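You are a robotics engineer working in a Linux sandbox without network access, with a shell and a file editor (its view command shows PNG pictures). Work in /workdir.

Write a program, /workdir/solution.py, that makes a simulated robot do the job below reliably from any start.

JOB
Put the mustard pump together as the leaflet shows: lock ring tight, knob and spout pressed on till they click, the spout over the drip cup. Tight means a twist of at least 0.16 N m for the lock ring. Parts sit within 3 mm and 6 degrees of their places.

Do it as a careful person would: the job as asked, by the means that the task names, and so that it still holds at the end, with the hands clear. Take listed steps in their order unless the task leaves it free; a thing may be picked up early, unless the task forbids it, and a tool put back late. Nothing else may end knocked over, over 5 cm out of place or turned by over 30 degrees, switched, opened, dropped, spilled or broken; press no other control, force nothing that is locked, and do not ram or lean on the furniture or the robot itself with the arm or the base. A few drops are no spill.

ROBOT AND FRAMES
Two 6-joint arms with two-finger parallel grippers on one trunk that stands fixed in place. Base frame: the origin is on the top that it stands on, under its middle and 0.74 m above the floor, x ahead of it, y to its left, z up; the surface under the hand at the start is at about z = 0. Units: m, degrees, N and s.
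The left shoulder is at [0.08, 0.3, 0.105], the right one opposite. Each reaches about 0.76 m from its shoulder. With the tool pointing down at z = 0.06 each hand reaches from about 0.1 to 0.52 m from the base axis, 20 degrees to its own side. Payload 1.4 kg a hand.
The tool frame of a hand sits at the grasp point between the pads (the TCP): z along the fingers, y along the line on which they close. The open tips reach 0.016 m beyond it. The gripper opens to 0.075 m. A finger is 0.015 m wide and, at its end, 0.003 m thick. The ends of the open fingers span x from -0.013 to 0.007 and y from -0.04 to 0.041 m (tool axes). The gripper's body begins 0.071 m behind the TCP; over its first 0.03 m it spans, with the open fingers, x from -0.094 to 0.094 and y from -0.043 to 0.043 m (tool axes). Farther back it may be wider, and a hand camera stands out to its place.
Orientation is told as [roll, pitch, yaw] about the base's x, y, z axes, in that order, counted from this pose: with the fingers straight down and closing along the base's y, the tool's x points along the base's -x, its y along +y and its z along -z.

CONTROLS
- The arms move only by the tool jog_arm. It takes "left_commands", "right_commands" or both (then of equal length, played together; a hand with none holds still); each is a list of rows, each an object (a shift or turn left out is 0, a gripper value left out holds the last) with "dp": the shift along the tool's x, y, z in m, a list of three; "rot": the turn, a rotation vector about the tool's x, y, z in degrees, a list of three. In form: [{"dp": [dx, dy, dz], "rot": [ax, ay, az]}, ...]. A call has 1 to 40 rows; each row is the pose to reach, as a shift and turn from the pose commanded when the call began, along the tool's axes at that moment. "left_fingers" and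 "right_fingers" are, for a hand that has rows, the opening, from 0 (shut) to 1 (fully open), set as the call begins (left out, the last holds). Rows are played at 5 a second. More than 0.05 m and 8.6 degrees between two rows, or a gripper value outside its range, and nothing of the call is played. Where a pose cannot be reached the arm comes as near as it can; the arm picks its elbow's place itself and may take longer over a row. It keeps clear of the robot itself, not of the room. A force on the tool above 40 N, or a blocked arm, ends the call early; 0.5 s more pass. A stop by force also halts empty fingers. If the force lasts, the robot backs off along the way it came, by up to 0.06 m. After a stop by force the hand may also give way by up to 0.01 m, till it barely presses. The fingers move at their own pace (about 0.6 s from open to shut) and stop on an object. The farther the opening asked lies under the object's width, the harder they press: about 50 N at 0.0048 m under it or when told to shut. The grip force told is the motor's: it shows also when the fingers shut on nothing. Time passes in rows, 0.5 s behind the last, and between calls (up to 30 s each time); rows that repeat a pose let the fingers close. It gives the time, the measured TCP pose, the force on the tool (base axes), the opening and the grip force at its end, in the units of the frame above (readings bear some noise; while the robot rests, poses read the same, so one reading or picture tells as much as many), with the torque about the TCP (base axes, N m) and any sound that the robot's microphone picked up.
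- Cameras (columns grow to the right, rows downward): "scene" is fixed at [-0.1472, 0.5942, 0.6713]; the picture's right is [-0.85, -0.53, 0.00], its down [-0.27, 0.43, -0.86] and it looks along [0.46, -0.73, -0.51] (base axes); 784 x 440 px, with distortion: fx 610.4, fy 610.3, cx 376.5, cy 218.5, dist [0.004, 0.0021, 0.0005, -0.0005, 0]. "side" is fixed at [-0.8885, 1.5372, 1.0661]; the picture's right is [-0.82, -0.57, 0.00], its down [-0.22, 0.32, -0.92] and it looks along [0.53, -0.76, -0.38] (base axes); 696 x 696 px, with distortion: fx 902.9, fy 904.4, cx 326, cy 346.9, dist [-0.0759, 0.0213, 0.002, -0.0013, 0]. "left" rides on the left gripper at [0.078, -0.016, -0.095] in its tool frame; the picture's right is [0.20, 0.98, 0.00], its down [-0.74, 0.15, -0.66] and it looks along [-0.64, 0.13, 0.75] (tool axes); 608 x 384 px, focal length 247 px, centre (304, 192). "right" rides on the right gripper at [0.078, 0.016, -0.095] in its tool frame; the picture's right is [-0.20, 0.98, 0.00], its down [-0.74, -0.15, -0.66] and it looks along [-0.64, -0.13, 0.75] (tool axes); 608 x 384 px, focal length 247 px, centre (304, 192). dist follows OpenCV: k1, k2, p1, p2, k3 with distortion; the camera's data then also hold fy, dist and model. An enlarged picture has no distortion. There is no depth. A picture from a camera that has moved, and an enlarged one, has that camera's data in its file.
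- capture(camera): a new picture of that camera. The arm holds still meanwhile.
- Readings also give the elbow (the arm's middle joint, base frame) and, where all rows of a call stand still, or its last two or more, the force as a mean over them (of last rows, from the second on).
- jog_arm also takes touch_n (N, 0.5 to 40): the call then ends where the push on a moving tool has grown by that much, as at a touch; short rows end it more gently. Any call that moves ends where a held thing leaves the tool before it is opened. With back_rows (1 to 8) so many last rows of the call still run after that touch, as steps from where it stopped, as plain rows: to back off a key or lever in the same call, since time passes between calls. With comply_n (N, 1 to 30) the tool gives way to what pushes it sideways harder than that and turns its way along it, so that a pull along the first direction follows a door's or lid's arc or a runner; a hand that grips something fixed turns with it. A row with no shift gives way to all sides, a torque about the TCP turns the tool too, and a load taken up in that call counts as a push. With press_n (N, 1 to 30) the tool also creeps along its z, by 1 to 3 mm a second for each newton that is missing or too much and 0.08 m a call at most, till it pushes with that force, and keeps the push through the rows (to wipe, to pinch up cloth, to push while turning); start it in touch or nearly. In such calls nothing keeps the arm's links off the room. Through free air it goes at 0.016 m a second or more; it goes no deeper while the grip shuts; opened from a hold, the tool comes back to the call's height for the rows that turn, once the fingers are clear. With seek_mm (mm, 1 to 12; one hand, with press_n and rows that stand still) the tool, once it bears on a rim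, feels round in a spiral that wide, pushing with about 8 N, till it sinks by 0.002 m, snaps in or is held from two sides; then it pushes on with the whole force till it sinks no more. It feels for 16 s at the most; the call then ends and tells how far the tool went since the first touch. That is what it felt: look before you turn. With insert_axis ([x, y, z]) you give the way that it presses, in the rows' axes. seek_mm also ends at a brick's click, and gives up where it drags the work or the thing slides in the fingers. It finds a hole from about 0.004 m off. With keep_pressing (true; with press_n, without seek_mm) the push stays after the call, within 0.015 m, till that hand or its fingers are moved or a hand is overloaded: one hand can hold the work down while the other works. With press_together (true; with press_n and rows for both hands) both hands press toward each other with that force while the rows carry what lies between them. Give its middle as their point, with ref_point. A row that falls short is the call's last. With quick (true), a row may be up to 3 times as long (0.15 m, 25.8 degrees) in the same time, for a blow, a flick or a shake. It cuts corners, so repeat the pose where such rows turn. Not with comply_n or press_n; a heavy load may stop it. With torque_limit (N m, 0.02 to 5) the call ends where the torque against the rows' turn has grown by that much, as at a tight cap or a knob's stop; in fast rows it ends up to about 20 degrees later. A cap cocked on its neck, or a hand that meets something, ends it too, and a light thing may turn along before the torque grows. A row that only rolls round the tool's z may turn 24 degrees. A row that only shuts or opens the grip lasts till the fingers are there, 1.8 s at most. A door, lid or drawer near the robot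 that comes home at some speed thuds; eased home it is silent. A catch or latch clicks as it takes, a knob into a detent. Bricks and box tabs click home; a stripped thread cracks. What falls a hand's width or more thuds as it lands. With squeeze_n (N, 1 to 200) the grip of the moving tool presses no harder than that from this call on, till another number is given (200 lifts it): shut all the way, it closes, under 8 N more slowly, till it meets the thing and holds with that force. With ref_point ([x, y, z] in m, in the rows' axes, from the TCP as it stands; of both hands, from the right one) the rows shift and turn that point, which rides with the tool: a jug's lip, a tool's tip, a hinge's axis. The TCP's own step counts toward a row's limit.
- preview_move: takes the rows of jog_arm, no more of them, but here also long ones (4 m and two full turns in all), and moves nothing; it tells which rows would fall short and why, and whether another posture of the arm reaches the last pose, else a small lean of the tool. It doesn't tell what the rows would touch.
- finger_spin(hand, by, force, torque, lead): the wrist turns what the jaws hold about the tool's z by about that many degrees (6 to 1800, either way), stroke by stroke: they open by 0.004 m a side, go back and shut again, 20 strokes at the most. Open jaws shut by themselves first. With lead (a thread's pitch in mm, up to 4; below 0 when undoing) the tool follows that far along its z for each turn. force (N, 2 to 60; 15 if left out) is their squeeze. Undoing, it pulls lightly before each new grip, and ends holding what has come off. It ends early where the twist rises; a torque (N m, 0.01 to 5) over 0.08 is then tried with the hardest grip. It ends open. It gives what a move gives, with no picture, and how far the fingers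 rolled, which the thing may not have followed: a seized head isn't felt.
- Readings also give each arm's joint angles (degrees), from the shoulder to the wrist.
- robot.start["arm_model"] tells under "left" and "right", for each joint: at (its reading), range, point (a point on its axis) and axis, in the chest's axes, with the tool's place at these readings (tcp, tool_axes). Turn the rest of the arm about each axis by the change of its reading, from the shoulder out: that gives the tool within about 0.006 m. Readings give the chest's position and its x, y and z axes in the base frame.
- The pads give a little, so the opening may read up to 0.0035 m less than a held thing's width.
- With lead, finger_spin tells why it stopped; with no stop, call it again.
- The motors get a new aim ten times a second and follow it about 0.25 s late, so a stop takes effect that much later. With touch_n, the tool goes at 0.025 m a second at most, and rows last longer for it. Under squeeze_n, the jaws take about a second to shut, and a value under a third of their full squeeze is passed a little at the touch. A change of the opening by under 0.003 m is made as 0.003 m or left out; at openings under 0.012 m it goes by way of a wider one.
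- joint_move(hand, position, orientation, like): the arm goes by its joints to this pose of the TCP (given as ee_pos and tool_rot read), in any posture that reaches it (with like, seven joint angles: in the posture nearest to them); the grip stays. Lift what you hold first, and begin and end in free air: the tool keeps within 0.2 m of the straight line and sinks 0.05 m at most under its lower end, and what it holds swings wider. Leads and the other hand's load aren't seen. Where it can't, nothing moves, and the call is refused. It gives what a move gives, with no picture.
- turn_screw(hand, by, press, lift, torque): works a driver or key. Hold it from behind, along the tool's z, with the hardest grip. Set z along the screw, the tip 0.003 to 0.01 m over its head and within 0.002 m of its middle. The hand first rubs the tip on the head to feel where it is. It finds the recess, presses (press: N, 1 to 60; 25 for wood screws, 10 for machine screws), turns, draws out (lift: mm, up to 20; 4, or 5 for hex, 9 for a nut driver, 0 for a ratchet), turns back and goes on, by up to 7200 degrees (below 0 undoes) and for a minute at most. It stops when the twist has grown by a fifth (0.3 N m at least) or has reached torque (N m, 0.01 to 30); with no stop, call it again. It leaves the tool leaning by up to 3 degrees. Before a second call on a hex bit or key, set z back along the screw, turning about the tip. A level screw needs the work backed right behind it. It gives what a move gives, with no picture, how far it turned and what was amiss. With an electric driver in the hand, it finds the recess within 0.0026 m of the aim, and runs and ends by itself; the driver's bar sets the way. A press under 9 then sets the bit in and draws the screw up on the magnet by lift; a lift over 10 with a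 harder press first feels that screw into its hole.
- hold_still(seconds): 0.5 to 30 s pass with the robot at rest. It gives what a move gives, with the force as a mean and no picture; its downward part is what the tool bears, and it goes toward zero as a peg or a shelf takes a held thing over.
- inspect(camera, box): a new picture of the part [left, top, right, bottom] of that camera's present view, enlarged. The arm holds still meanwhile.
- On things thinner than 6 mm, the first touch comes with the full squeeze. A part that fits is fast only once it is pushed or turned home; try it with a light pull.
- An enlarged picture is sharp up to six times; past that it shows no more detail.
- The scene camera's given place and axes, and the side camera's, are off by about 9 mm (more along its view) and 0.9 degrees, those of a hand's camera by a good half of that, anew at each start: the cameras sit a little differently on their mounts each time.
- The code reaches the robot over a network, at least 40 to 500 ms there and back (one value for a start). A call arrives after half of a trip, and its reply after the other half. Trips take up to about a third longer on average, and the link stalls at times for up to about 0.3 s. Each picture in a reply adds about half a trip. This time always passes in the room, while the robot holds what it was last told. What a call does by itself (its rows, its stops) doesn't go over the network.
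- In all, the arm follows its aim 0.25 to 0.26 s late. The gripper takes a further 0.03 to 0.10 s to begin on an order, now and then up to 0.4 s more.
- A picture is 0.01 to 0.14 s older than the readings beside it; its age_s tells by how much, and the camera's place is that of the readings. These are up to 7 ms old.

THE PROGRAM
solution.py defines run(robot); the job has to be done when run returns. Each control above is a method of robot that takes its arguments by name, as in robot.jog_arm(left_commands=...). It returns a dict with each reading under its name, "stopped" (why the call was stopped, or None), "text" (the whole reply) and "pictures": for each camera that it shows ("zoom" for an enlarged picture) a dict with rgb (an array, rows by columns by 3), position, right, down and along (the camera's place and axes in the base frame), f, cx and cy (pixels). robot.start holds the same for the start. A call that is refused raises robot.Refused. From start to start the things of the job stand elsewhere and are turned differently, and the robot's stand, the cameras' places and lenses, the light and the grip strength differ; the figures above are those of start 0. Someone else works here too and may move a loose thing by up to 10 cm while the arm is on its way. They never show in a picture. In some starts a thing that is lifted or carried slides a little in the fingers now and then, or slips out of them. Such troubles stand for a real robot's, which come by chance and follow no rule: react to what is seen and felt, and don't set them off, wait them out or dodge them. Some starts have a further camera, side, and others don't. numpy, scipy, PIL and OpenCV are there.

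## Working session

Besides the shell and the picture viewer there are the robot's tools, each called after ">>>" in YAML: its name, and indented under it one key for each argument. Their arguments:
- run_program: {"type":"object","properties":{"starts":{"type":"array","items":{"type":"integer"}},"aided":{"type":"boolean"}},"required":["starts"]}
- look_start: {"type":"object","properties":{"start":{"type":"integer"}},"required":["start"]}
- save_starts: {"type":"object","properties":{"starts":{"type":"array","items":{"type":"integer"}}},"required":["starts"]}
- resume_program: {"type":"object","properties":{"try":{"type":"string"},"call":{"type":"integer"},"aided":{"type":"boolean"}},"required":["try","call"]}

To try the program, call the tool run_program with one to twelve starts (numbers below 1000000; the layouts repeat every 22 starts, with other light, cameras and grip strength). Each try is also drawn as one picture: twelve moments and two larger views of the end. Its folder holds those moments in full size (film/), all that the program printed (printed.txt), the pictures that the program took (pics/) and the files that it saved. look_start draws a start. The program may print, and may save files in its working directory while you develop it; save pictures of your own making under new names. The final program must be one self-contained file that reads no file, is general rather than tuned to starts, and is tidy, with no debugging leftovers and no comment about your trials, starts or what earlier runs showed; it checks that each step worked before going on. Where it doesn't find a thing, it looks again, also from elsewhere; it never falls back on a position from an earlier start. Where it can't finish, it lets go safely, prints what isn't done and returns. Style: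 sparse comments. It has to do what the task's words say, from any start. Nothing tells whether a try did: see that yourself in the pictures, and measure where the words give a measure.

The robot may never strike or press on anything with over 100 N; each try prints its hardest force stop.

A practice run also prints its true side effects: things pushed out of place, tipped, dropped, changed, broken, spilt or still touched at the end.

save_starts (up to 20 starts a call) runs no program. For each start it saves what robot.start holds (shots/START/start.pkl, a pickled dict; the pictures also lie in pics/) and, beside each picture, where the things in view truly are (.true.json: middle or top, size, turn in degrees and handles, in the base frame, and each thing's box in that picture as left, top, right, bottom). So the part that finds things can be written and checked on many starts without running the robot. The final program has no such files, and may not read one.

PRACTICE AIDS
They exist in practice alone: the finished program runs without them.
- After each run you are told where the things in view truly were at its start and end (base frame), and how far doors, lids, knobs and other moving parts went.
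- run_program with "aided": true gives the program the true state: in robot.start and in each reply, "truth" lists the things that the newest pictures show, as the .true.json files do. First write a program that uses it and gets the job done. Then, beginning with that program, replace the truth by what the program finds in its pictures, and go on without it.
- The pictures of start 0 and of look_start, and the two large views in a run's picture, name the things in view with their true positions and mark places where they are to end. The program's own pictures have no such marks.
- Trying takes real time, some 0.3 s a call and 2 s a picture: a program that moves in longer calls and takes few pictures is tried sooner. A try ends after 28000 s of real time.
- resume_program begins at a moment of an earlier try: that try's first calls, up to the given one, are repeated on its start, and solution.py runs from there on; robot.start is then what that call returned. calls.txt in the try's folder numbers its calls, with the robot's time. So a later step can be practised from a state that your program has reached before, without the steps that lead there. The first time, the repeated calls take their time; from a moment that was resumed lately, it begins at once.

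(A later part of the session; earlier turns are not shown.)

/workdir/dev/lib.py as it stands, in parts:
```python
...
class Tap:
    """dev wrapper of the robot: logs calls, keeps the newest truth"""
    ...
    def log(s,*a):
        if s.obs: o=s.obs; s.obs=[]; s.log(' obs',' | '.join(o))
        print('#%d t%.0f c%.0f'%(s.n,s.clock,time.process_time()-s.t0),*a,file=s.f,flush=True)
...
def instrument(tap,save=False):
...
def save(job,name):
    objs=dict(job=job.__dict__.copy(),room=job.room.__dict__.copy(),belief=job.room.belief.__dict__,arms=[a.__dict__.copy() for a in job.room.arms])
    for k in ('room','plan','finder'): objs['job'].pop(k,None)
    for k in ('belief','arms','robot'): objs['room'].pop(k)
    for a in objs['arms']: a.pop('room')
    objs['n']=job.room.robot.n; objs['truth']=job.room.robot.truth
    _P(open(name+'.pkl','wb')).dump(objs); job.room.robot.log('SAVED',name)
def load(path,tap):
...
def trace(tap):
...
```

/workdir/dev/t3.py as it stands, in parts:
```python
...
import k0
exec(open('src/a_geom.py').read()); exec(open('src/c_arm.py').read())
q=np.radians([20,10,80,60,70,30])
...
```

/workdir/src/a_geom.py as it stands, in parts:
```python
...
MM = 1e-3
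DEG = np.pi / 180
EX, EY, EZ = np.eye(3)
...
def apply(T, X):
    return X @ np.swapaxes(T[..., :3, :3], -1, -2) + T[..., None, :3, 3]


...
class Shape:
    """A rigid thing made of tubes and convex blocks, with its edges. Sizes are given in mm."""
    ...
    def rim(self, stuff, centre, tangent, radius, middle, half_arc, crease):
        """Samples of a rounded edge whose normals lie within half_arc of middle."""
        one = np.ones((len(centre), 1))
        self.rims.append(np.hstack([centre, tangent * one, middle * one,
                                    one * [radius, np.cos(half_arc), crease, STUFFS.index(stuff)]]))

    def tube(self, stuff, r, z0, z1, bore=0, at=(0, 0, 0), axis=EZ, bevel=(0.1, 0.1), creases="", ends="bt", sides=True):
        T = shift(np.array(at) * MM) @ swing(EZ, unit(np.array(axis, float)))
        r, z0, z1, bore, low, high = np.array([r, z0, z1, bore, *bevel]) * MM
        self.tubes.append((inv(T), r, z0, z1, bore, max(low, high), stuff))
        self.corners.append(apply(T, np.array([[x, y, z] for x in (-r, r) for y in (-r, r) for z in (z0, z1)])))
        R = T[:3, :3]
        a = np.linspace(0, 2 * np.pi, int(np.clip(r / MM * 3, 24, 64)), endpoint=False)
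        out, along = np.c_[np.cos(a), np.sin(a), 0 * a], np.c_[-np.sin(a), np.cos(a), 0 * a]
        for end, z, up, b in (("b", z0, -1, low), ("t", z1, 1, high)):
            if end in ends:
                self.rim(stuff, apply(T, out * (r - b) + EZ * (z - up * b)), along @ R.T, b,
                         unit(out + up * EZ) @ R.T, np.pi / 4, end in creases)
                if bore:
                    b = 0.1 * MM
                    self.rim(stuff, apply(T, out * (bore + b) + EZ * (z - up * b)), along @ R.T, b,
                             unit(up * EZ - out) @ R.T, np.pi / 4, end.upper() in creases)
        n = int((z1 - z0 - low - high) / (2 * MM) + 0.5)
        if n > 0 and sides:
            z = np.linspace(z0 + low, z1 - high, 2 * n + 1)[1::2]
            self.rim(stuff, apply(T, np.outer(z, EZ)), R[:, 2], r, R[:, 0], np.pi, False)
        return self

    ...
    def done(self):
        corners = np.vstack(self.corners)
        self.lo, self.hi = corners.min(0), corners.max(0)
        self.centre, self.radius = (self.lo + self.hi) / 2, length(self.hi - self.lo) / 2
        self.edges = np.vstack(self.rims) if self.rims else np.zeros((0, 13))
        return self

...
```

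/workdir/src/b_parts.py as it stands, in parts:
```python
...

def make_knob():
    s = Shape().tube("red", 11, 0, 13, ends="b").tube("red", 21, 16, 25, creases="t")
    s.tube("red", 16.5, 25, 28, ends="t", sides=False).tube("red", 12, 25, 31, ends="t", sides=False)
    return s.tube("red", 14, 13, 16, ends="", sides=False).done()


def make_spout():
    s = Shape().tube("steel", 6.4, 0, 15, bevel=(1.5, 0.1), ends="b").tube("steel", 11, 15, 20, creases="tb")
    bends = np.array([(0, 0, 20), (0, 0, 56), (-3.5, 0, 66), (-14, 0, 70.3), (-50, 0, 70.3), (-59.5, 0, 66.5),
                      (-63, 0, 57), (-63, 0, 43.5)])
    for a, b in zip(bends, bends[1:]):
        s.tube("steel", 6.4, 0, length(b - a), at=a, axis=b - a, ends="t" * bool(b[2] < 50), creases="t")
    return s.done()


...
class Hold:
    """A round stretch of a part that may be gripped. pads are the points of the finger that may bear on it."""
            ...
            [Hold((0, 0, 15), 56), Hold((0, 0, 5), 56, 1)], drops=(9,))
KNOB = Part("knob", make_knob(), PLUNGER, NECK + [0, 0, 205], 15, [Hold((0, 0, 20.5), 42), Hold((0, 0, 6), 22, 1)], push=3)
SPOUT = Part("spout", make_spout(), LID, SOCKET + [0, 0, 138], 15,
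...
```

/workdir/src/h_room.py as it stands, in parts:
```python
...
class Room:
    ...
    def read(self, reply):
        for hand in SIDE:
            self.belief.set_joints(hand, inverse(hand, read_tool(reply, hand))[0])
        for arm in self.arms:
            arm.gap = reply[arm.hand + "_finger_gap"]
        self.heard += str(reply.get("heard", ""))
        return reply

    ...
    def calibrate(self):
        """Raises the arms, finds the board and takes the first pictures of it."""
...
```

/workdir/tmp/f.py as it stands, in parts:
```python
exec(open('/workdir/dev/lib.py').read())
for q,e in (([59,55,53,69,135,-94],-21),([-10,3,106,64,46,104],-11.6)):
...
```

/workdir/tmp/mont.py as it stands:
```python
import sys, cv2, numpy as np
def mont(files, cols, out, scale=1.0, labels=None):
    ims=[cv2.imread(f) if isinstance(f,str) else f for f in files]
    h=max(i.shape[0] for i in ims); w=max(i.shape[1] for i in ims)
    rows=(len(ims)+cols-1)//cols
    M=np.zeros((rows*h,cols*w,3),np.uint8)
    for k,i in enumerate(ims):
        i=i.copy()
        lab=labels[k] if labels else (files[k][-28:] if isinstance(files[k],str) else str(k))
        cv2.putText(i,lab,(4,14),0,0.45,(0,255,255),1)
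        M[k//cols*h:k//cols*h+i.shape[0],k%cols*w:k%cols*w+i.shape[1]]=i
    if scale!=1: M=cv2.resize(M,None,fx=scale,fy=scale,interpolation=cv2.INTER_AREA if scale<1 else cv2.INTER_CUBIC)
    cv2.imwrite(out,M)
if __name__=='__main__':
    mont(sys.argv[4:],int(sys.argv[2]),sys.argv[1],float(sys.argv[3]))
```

View /workdir/tmp/m.jpg

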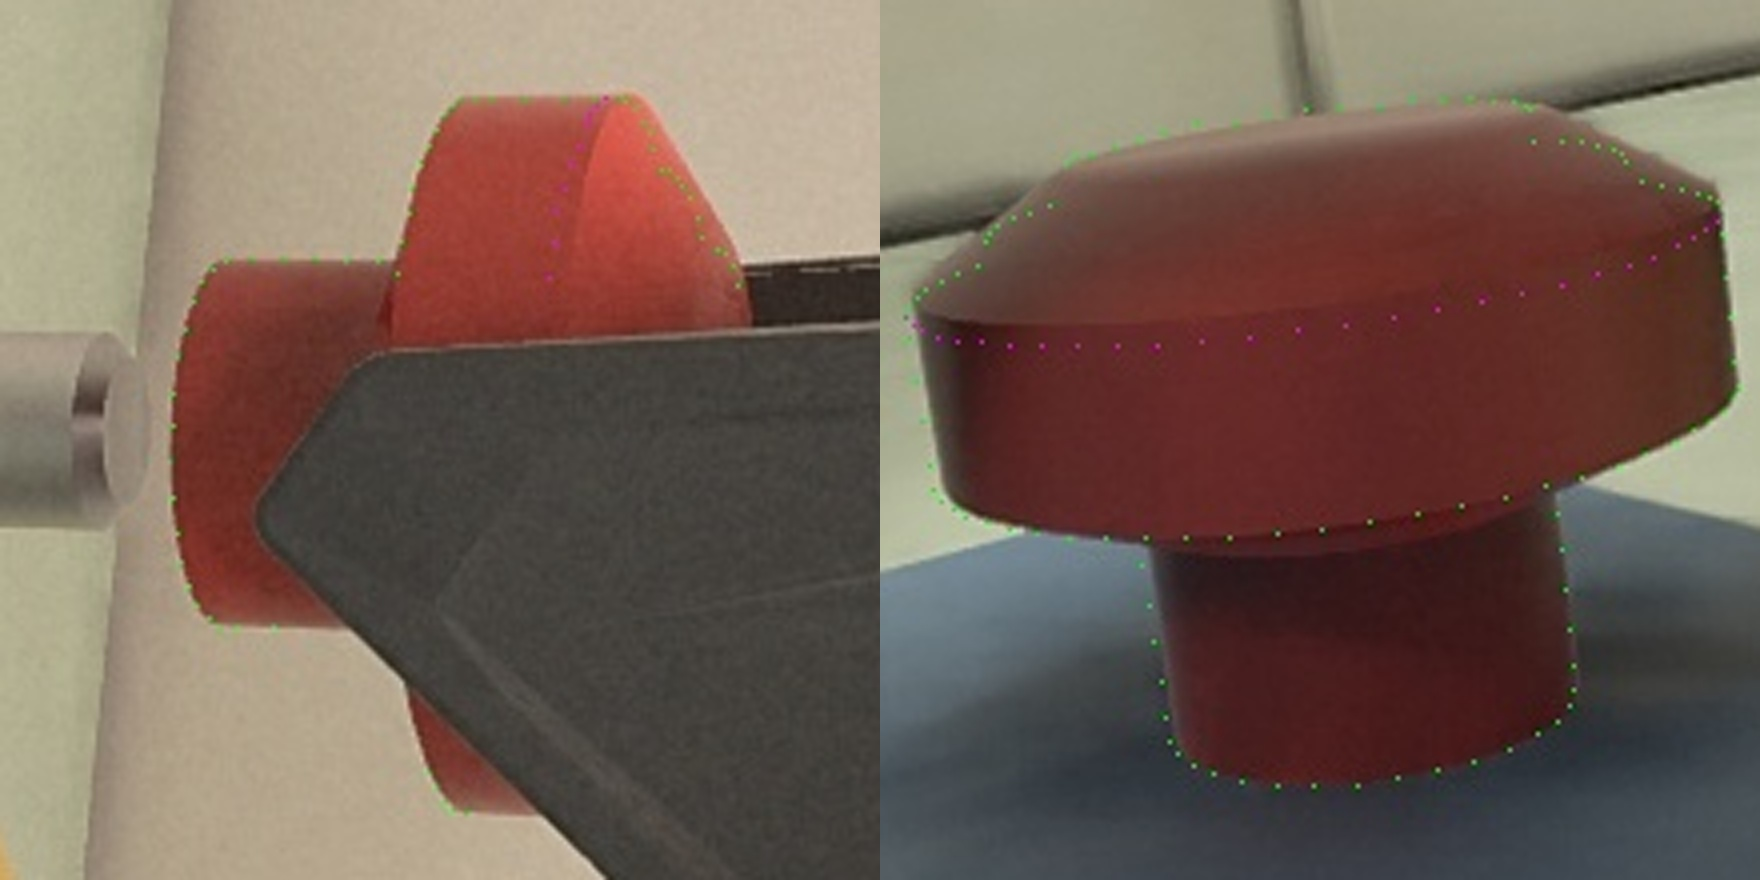

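```bash
cd /workdir; python - <<'E'
f='src/a_geom.py'; s=open(f).read()
a=s.index("        R = T[:3, :3]\n        a = np.linspace(0, 2 * np.pi, int(np.clip"); b=s.index("        n = int((z1 - z0 - low - high)")
s=s[:a]+'''        for end, z, up, b in (("b", z0, -1, low), ("t", z1, 1, high)):
            if end in ends:
                self.ridge(stuff, (r - b) / MM, (z - up * b) / MM, 0, 90 * up, end in creases, b / MM, T)
                if bore:
                    self.ridge(stuff, bore / MM + 0.1, z / MM - 0.1 * up, 90 * up, 180 * up, end.upper() in creases, 0.1, T)
        R = T[:3, :3]
'''+s[b:]
s=s.replace('''    def tube(self, stuff''','''    def ridge(self, stuff, r, z, first, last, crease=False, bevel=0.1, T=np.eye(4)):
        """A circular edge whose normals rise from first to last degrees."""
        a, rise = np.linspace(0, 2 * np.pi, int(np.clip(3 * r, 24, 64)), endpoint=False), (first + last) / 2 * DEG
        out, along = np.c_[np.cos(a), np.sin(a), 0 * a], np.c_[-np.sin(a), np.cos(a), 0 * a]
        self.rim(stuff, apply(T, (out * r + EZ * z) * MM), along @ T[:3, :3].T, bevel * MM,
                 (out * np.cos(rise) + EZ * np.sin(rise)) @ T[:3, :3].T, abs(last - first) / 2 * DEG, crease)
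        return self

    def tube(self, stuff''')
open(f,'w').write(s)
f='src/b_parts.py'; s=open(f).read()
a=s.index('def make_knob'); b=s.index('def make_spout')
s=s[:a]+'''def make_knob():
    s = Shape().tube("red", 11, 0, 13, 6.3, ends="b", creases="bB").tube("red", 21, 16, 26, ends="")
    for r, z0, z1 in ((13, 13, 16), (16.6, 26, 28.5), (12.4, 26, 31)):
        s.tube("red", r, z0, z1, ends="", sides=False)
    s.ridge("red", 20.9, 16.1, -73, 0, True).ridge("red", 20.9, 25.9, 0, 59, True)
    return s.ridge("red", 16.8, 28.4, 54, 64).ridge("red", 12.6, 30.9, 59, 90).done()


'''+s[b:]
s=s.replace('''NECK + [0, 0, 205], 15, [Hold((0, 0, 20.5), 42), Hold((0, 0, 6), 22, 1)], push=3)''','''NECK + [0, 0, 205], 12, [Hold((0, 0, 21), 42), Hold((0, 0, 6), 22, 1)])''')
open(f,'w').write(s)
E
cat > dev/k1.py <<'E'
exec(open('/workdir/dev/lib.py').read())
import PIL.Image
def loadpic(p):
    j=json.load(open(p.replace('.png','.json'))); j['rgb']=np.array(PIL.Image.open(p).convert('RGB')); return j
if __name__=='__main__':
    R='/workdir/runs/026_start8/pics/'
    print(json.load(open(R+'419_zoom.json')))
E
python dev/k1.py
```

```text
{'position': [0.3386, -0.3898, 0.1031], 'right': [0.5165, 0.8435, 0.1473], 'down': [0.1248, -0.2443, 0.9616], 'along': [0.8472, -0.4782, -0.2314], 'f': 711.5, 'cx': 319.8, 'cy': 369.2, 'age_s': 0.031}
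```

```bash
cd /workdir; ls shots | sort -n | tr '\n' ' '; python tmp/mont.py tmp/m.jpg 4 0.62 $(for i in 1 3 4 6 9 10 11 13 14 15 16 17 18 19 20 21; do ls shots/$i/pics/*scene.png; done)
```

```text
0 1 3 4 5 6 7 8 9 10 11 13 14 15 16 17 18 19 20 21 
```

View /workdir/tmp/m.jpg

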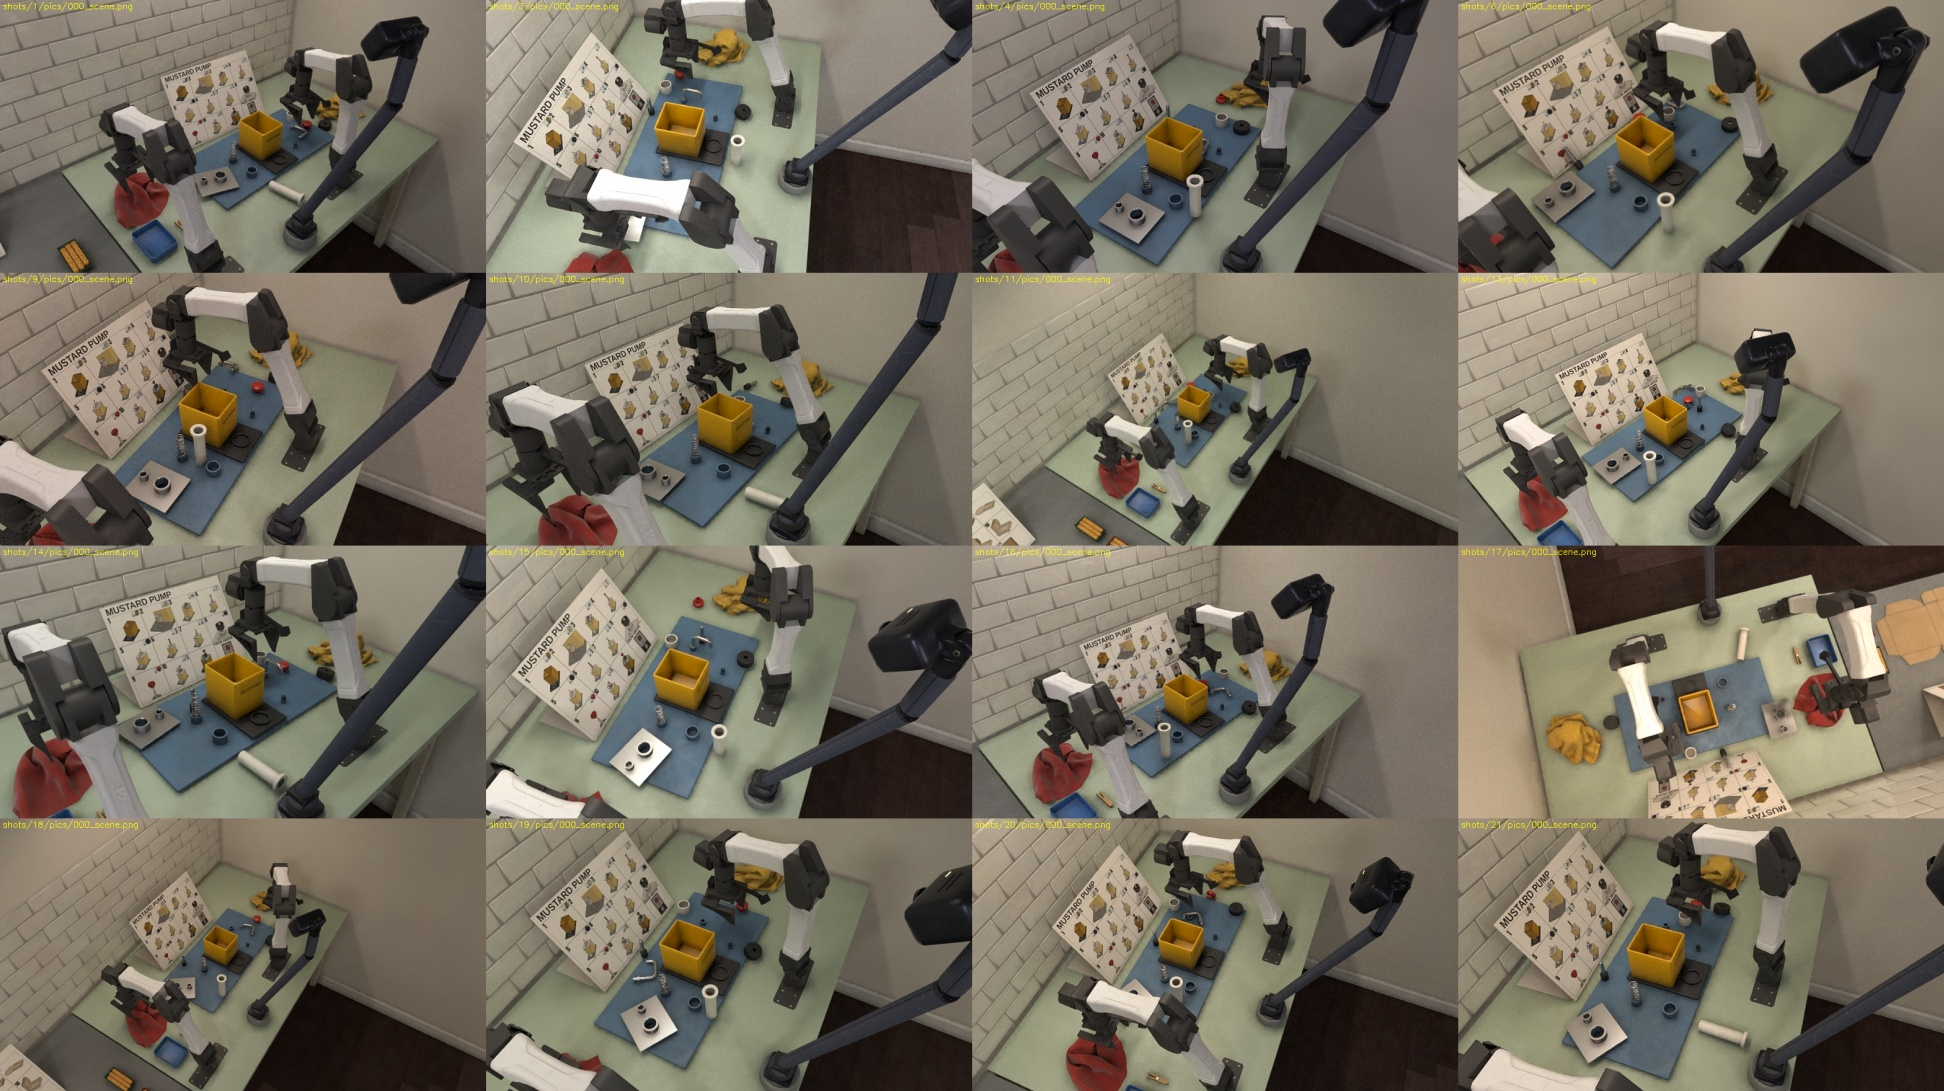

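```bash
cd /workdir; python - <<'E'
import json,glob,numpy as np
N={'drip cup':'cup','pump lid':'lid','pump barrel':'bar','valve ball':'bal','pump spring':'spr','pump plunger':'plu','lock ring':'rin','pump knob':'kno','pump spout':'spo'}
for s in [0,1,3,4,5,6,7,8,9,10,11,13,14,15,16,17,18,19,20,21]:
    t={}
    for f in glob.glob(f'shots/{s}/pics/*.true.json'):
        for x in json.load(open(f))['things']: t[x['name']]=x
    b=np.array(t['blue drying board']['centre'])*1e3
    print('%2d %d,%d'%(s,b[0],b[1]),' '.join('%s %d,%d/%d'%(N[n],*(np.array(t[n]['centre'])*1e3-b)[:2],t[n]['tilt']) if n in t else N[n]+' -' for n in N if n not in('valve ball','pump spring')))
E
cat > solution.py <<'E'
exec(open('/workdir/dev/lib.py').read())
def run(robot):
    tap=Tap(robot); instrument(tap,False); trace(tap); job=Job(tap); room=job.room
    try:
        job.pics=room.calibrate(); save(job,'s_survey'); tap.log('pics',len(job.pics))
    except Failed as e: print('FAILED',e); tap.log('FAILED',e)
E
```

```text
Traceback (most recent call last):
  File "<stdin>", line 7, in <module>
KeyError: 'blue drying board'
```

```bash
cd /workdir; python - <<'E'
import json,glob,numpy as np
N={'drip cup':'cup','pump lid':'lid','pump barrel':'bar','valve ball':'bal','pump spring':'spr','pump plunger':'plu','lock ring':'rin','pump knob':'kno','pump spout':'spo'}
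for s in [0,1,3,4,5,6,7,8,9,10,11,13,14,15,16,17,18,19,20,21]:
    t={}
    for f in glob.glob(f'shots/{s}/pics/*.true.json'):
        for x in json.load(open(f))['things']: t[x['name']]=x
    b=np.array(t['blue drying board']['centre'] if 'blue drying board' in t else np.array(t['pump spring']['centre'])-[.015,.125,0])*1e3
    print('%2d %d,%d'%(s,b[0],b[1]),' '.join('%s %d,%d/%d'%(N[n],*(np.array(t[n]['centre'])*1e3-b)[:2],t[n]['tilt']) if n in t else N[n]+' -' for n in N if n not in('valve ball','pump spring')))
E
```

```text
 0 375,-255 cup 145,-292/0 lid 20,277/0 bar -119,170/0 plu 54,-258/0 rin -120,-183/0 kno -40,-295/0 spo 16,-120/95
 1 375,-205 cup 61,-257/0 lid -31,249/0 bar -228,101/87 plu 112,-16/0 rin -67,-332/0 kno -26,-256/0 spo -27,-195/95
 3 375,-55 cup 125,-210/0 lid 86,286/0 bar -184,29/0 plu 141,-92/0 rin -173,-167/14 kno 94,-287/0 spo 13,-170/2
 4 325,-205 cup -18,-251/0 lid -14,225/0 bar -147,122/0 plu 137,-155/0 rin -93,-257/0 kno 56,-384/180 spo -9,-108/95
 5 325,-205 cup 2,-146/0 lid 71,255/0 bar -77,197/0 plu 135,-290/0 rin -99,-256/0 kno 6,-285/0 spo 150,-141/111
 6 375,-155 cup 86,-200/0 lid 108,233/0 bar -183,127/0 plu 186,129/46 rin -107,-286/0 kno 148,-123/0 spo 116,-287/90
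 7 375,-155 cup 102,-286/0 lid 88,273/0 bar -70,204/0 plu 130,-22/0 rin -121,-180/0 kno -5,-255/0 spo 119,-175/95
 8 375,-205 cup 125,-48/0 lid 99,265/0 bar -131,140/0 plu 131,-181/0 rin -135,-180/0 kno 92,-262/0 spo -14,-237/95
 9 325,-205 cup 147,-116/0 lid 18,237/0 bar -37,110/0 plu 124,-54/0 rin -75,-325/14 kno -46,-233/0 spo 109,-306/108
10 325,-205 cup 78,-194/0 lid 55,256/0 bar -237,140/87 plu 134,-361/96 rin -57,-309/21 kno 142,-129/0 spo 8,-120/95
11 375,-205 cup -6,-141/0 lid 83,260/0 bar -78,169/0 plu 128,150/0 rin -158,-147/22 kno 128,-159/0 spo 153,26/106
13 375,-205 cup 71,-279/0 lid 8,241/0 bar -133,200/0 plu -4,-189/0 rin -171,-171/15 kno 65,-193/0 spo 148,-242/117
14 375,-155 cup 122,-223/0 lid 77,240/0 bar -228,121/87 plu 54,105/0 rin -77,-322/14 kno 33,-239/0 spo 13,-170/2
15 325,-205 cup 120,-160/0 lid 20,242/0 bar -173,139/0 plu 29,-211/0 rin -136,-189/0 kno 119,-383/180 spo 13,-170/2
16 375,-155 cup 61,-292/0 lid 62,210/0 bar -115,206/0 plu 108,-38/0 rin -161,-189/20 kno 74,-170/2 spo -18,-182/95
17 375,-155 cup 136,-63/0 lid 105,300/8 bar -214,246/87 plu 190,54/45 rin -52,-329/0 kno 108,-205/0 spo 35,-122/95
18 325,-205 cup 66,-104/0 lid 48,274/0 bar -131,194/0 plu 119,149/0 rin -172,-203/14 kno -40,-291/0 spo -28,-207/95
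19 375,-205 cup 134,-196/0 lid 5,231/0 bar -140,127/0 plu 149,35/0 rin -159,-129/21 kno -49,-290/0 spo 112,85/95
20 375,-105 cup 129,-203/0 lid 89,249/0 bar -65,181/0 plu 115,-5/0 rin -112,-278/0 kno 14,-315/65 spo 32,-165/95
21 375,-205 cup -4,-218/0 lid 75,247/0 bar -237,136/87 plu 136,81/0 rin -103,-312/19 kno -19,-292/0 spo 36,-121/95
```

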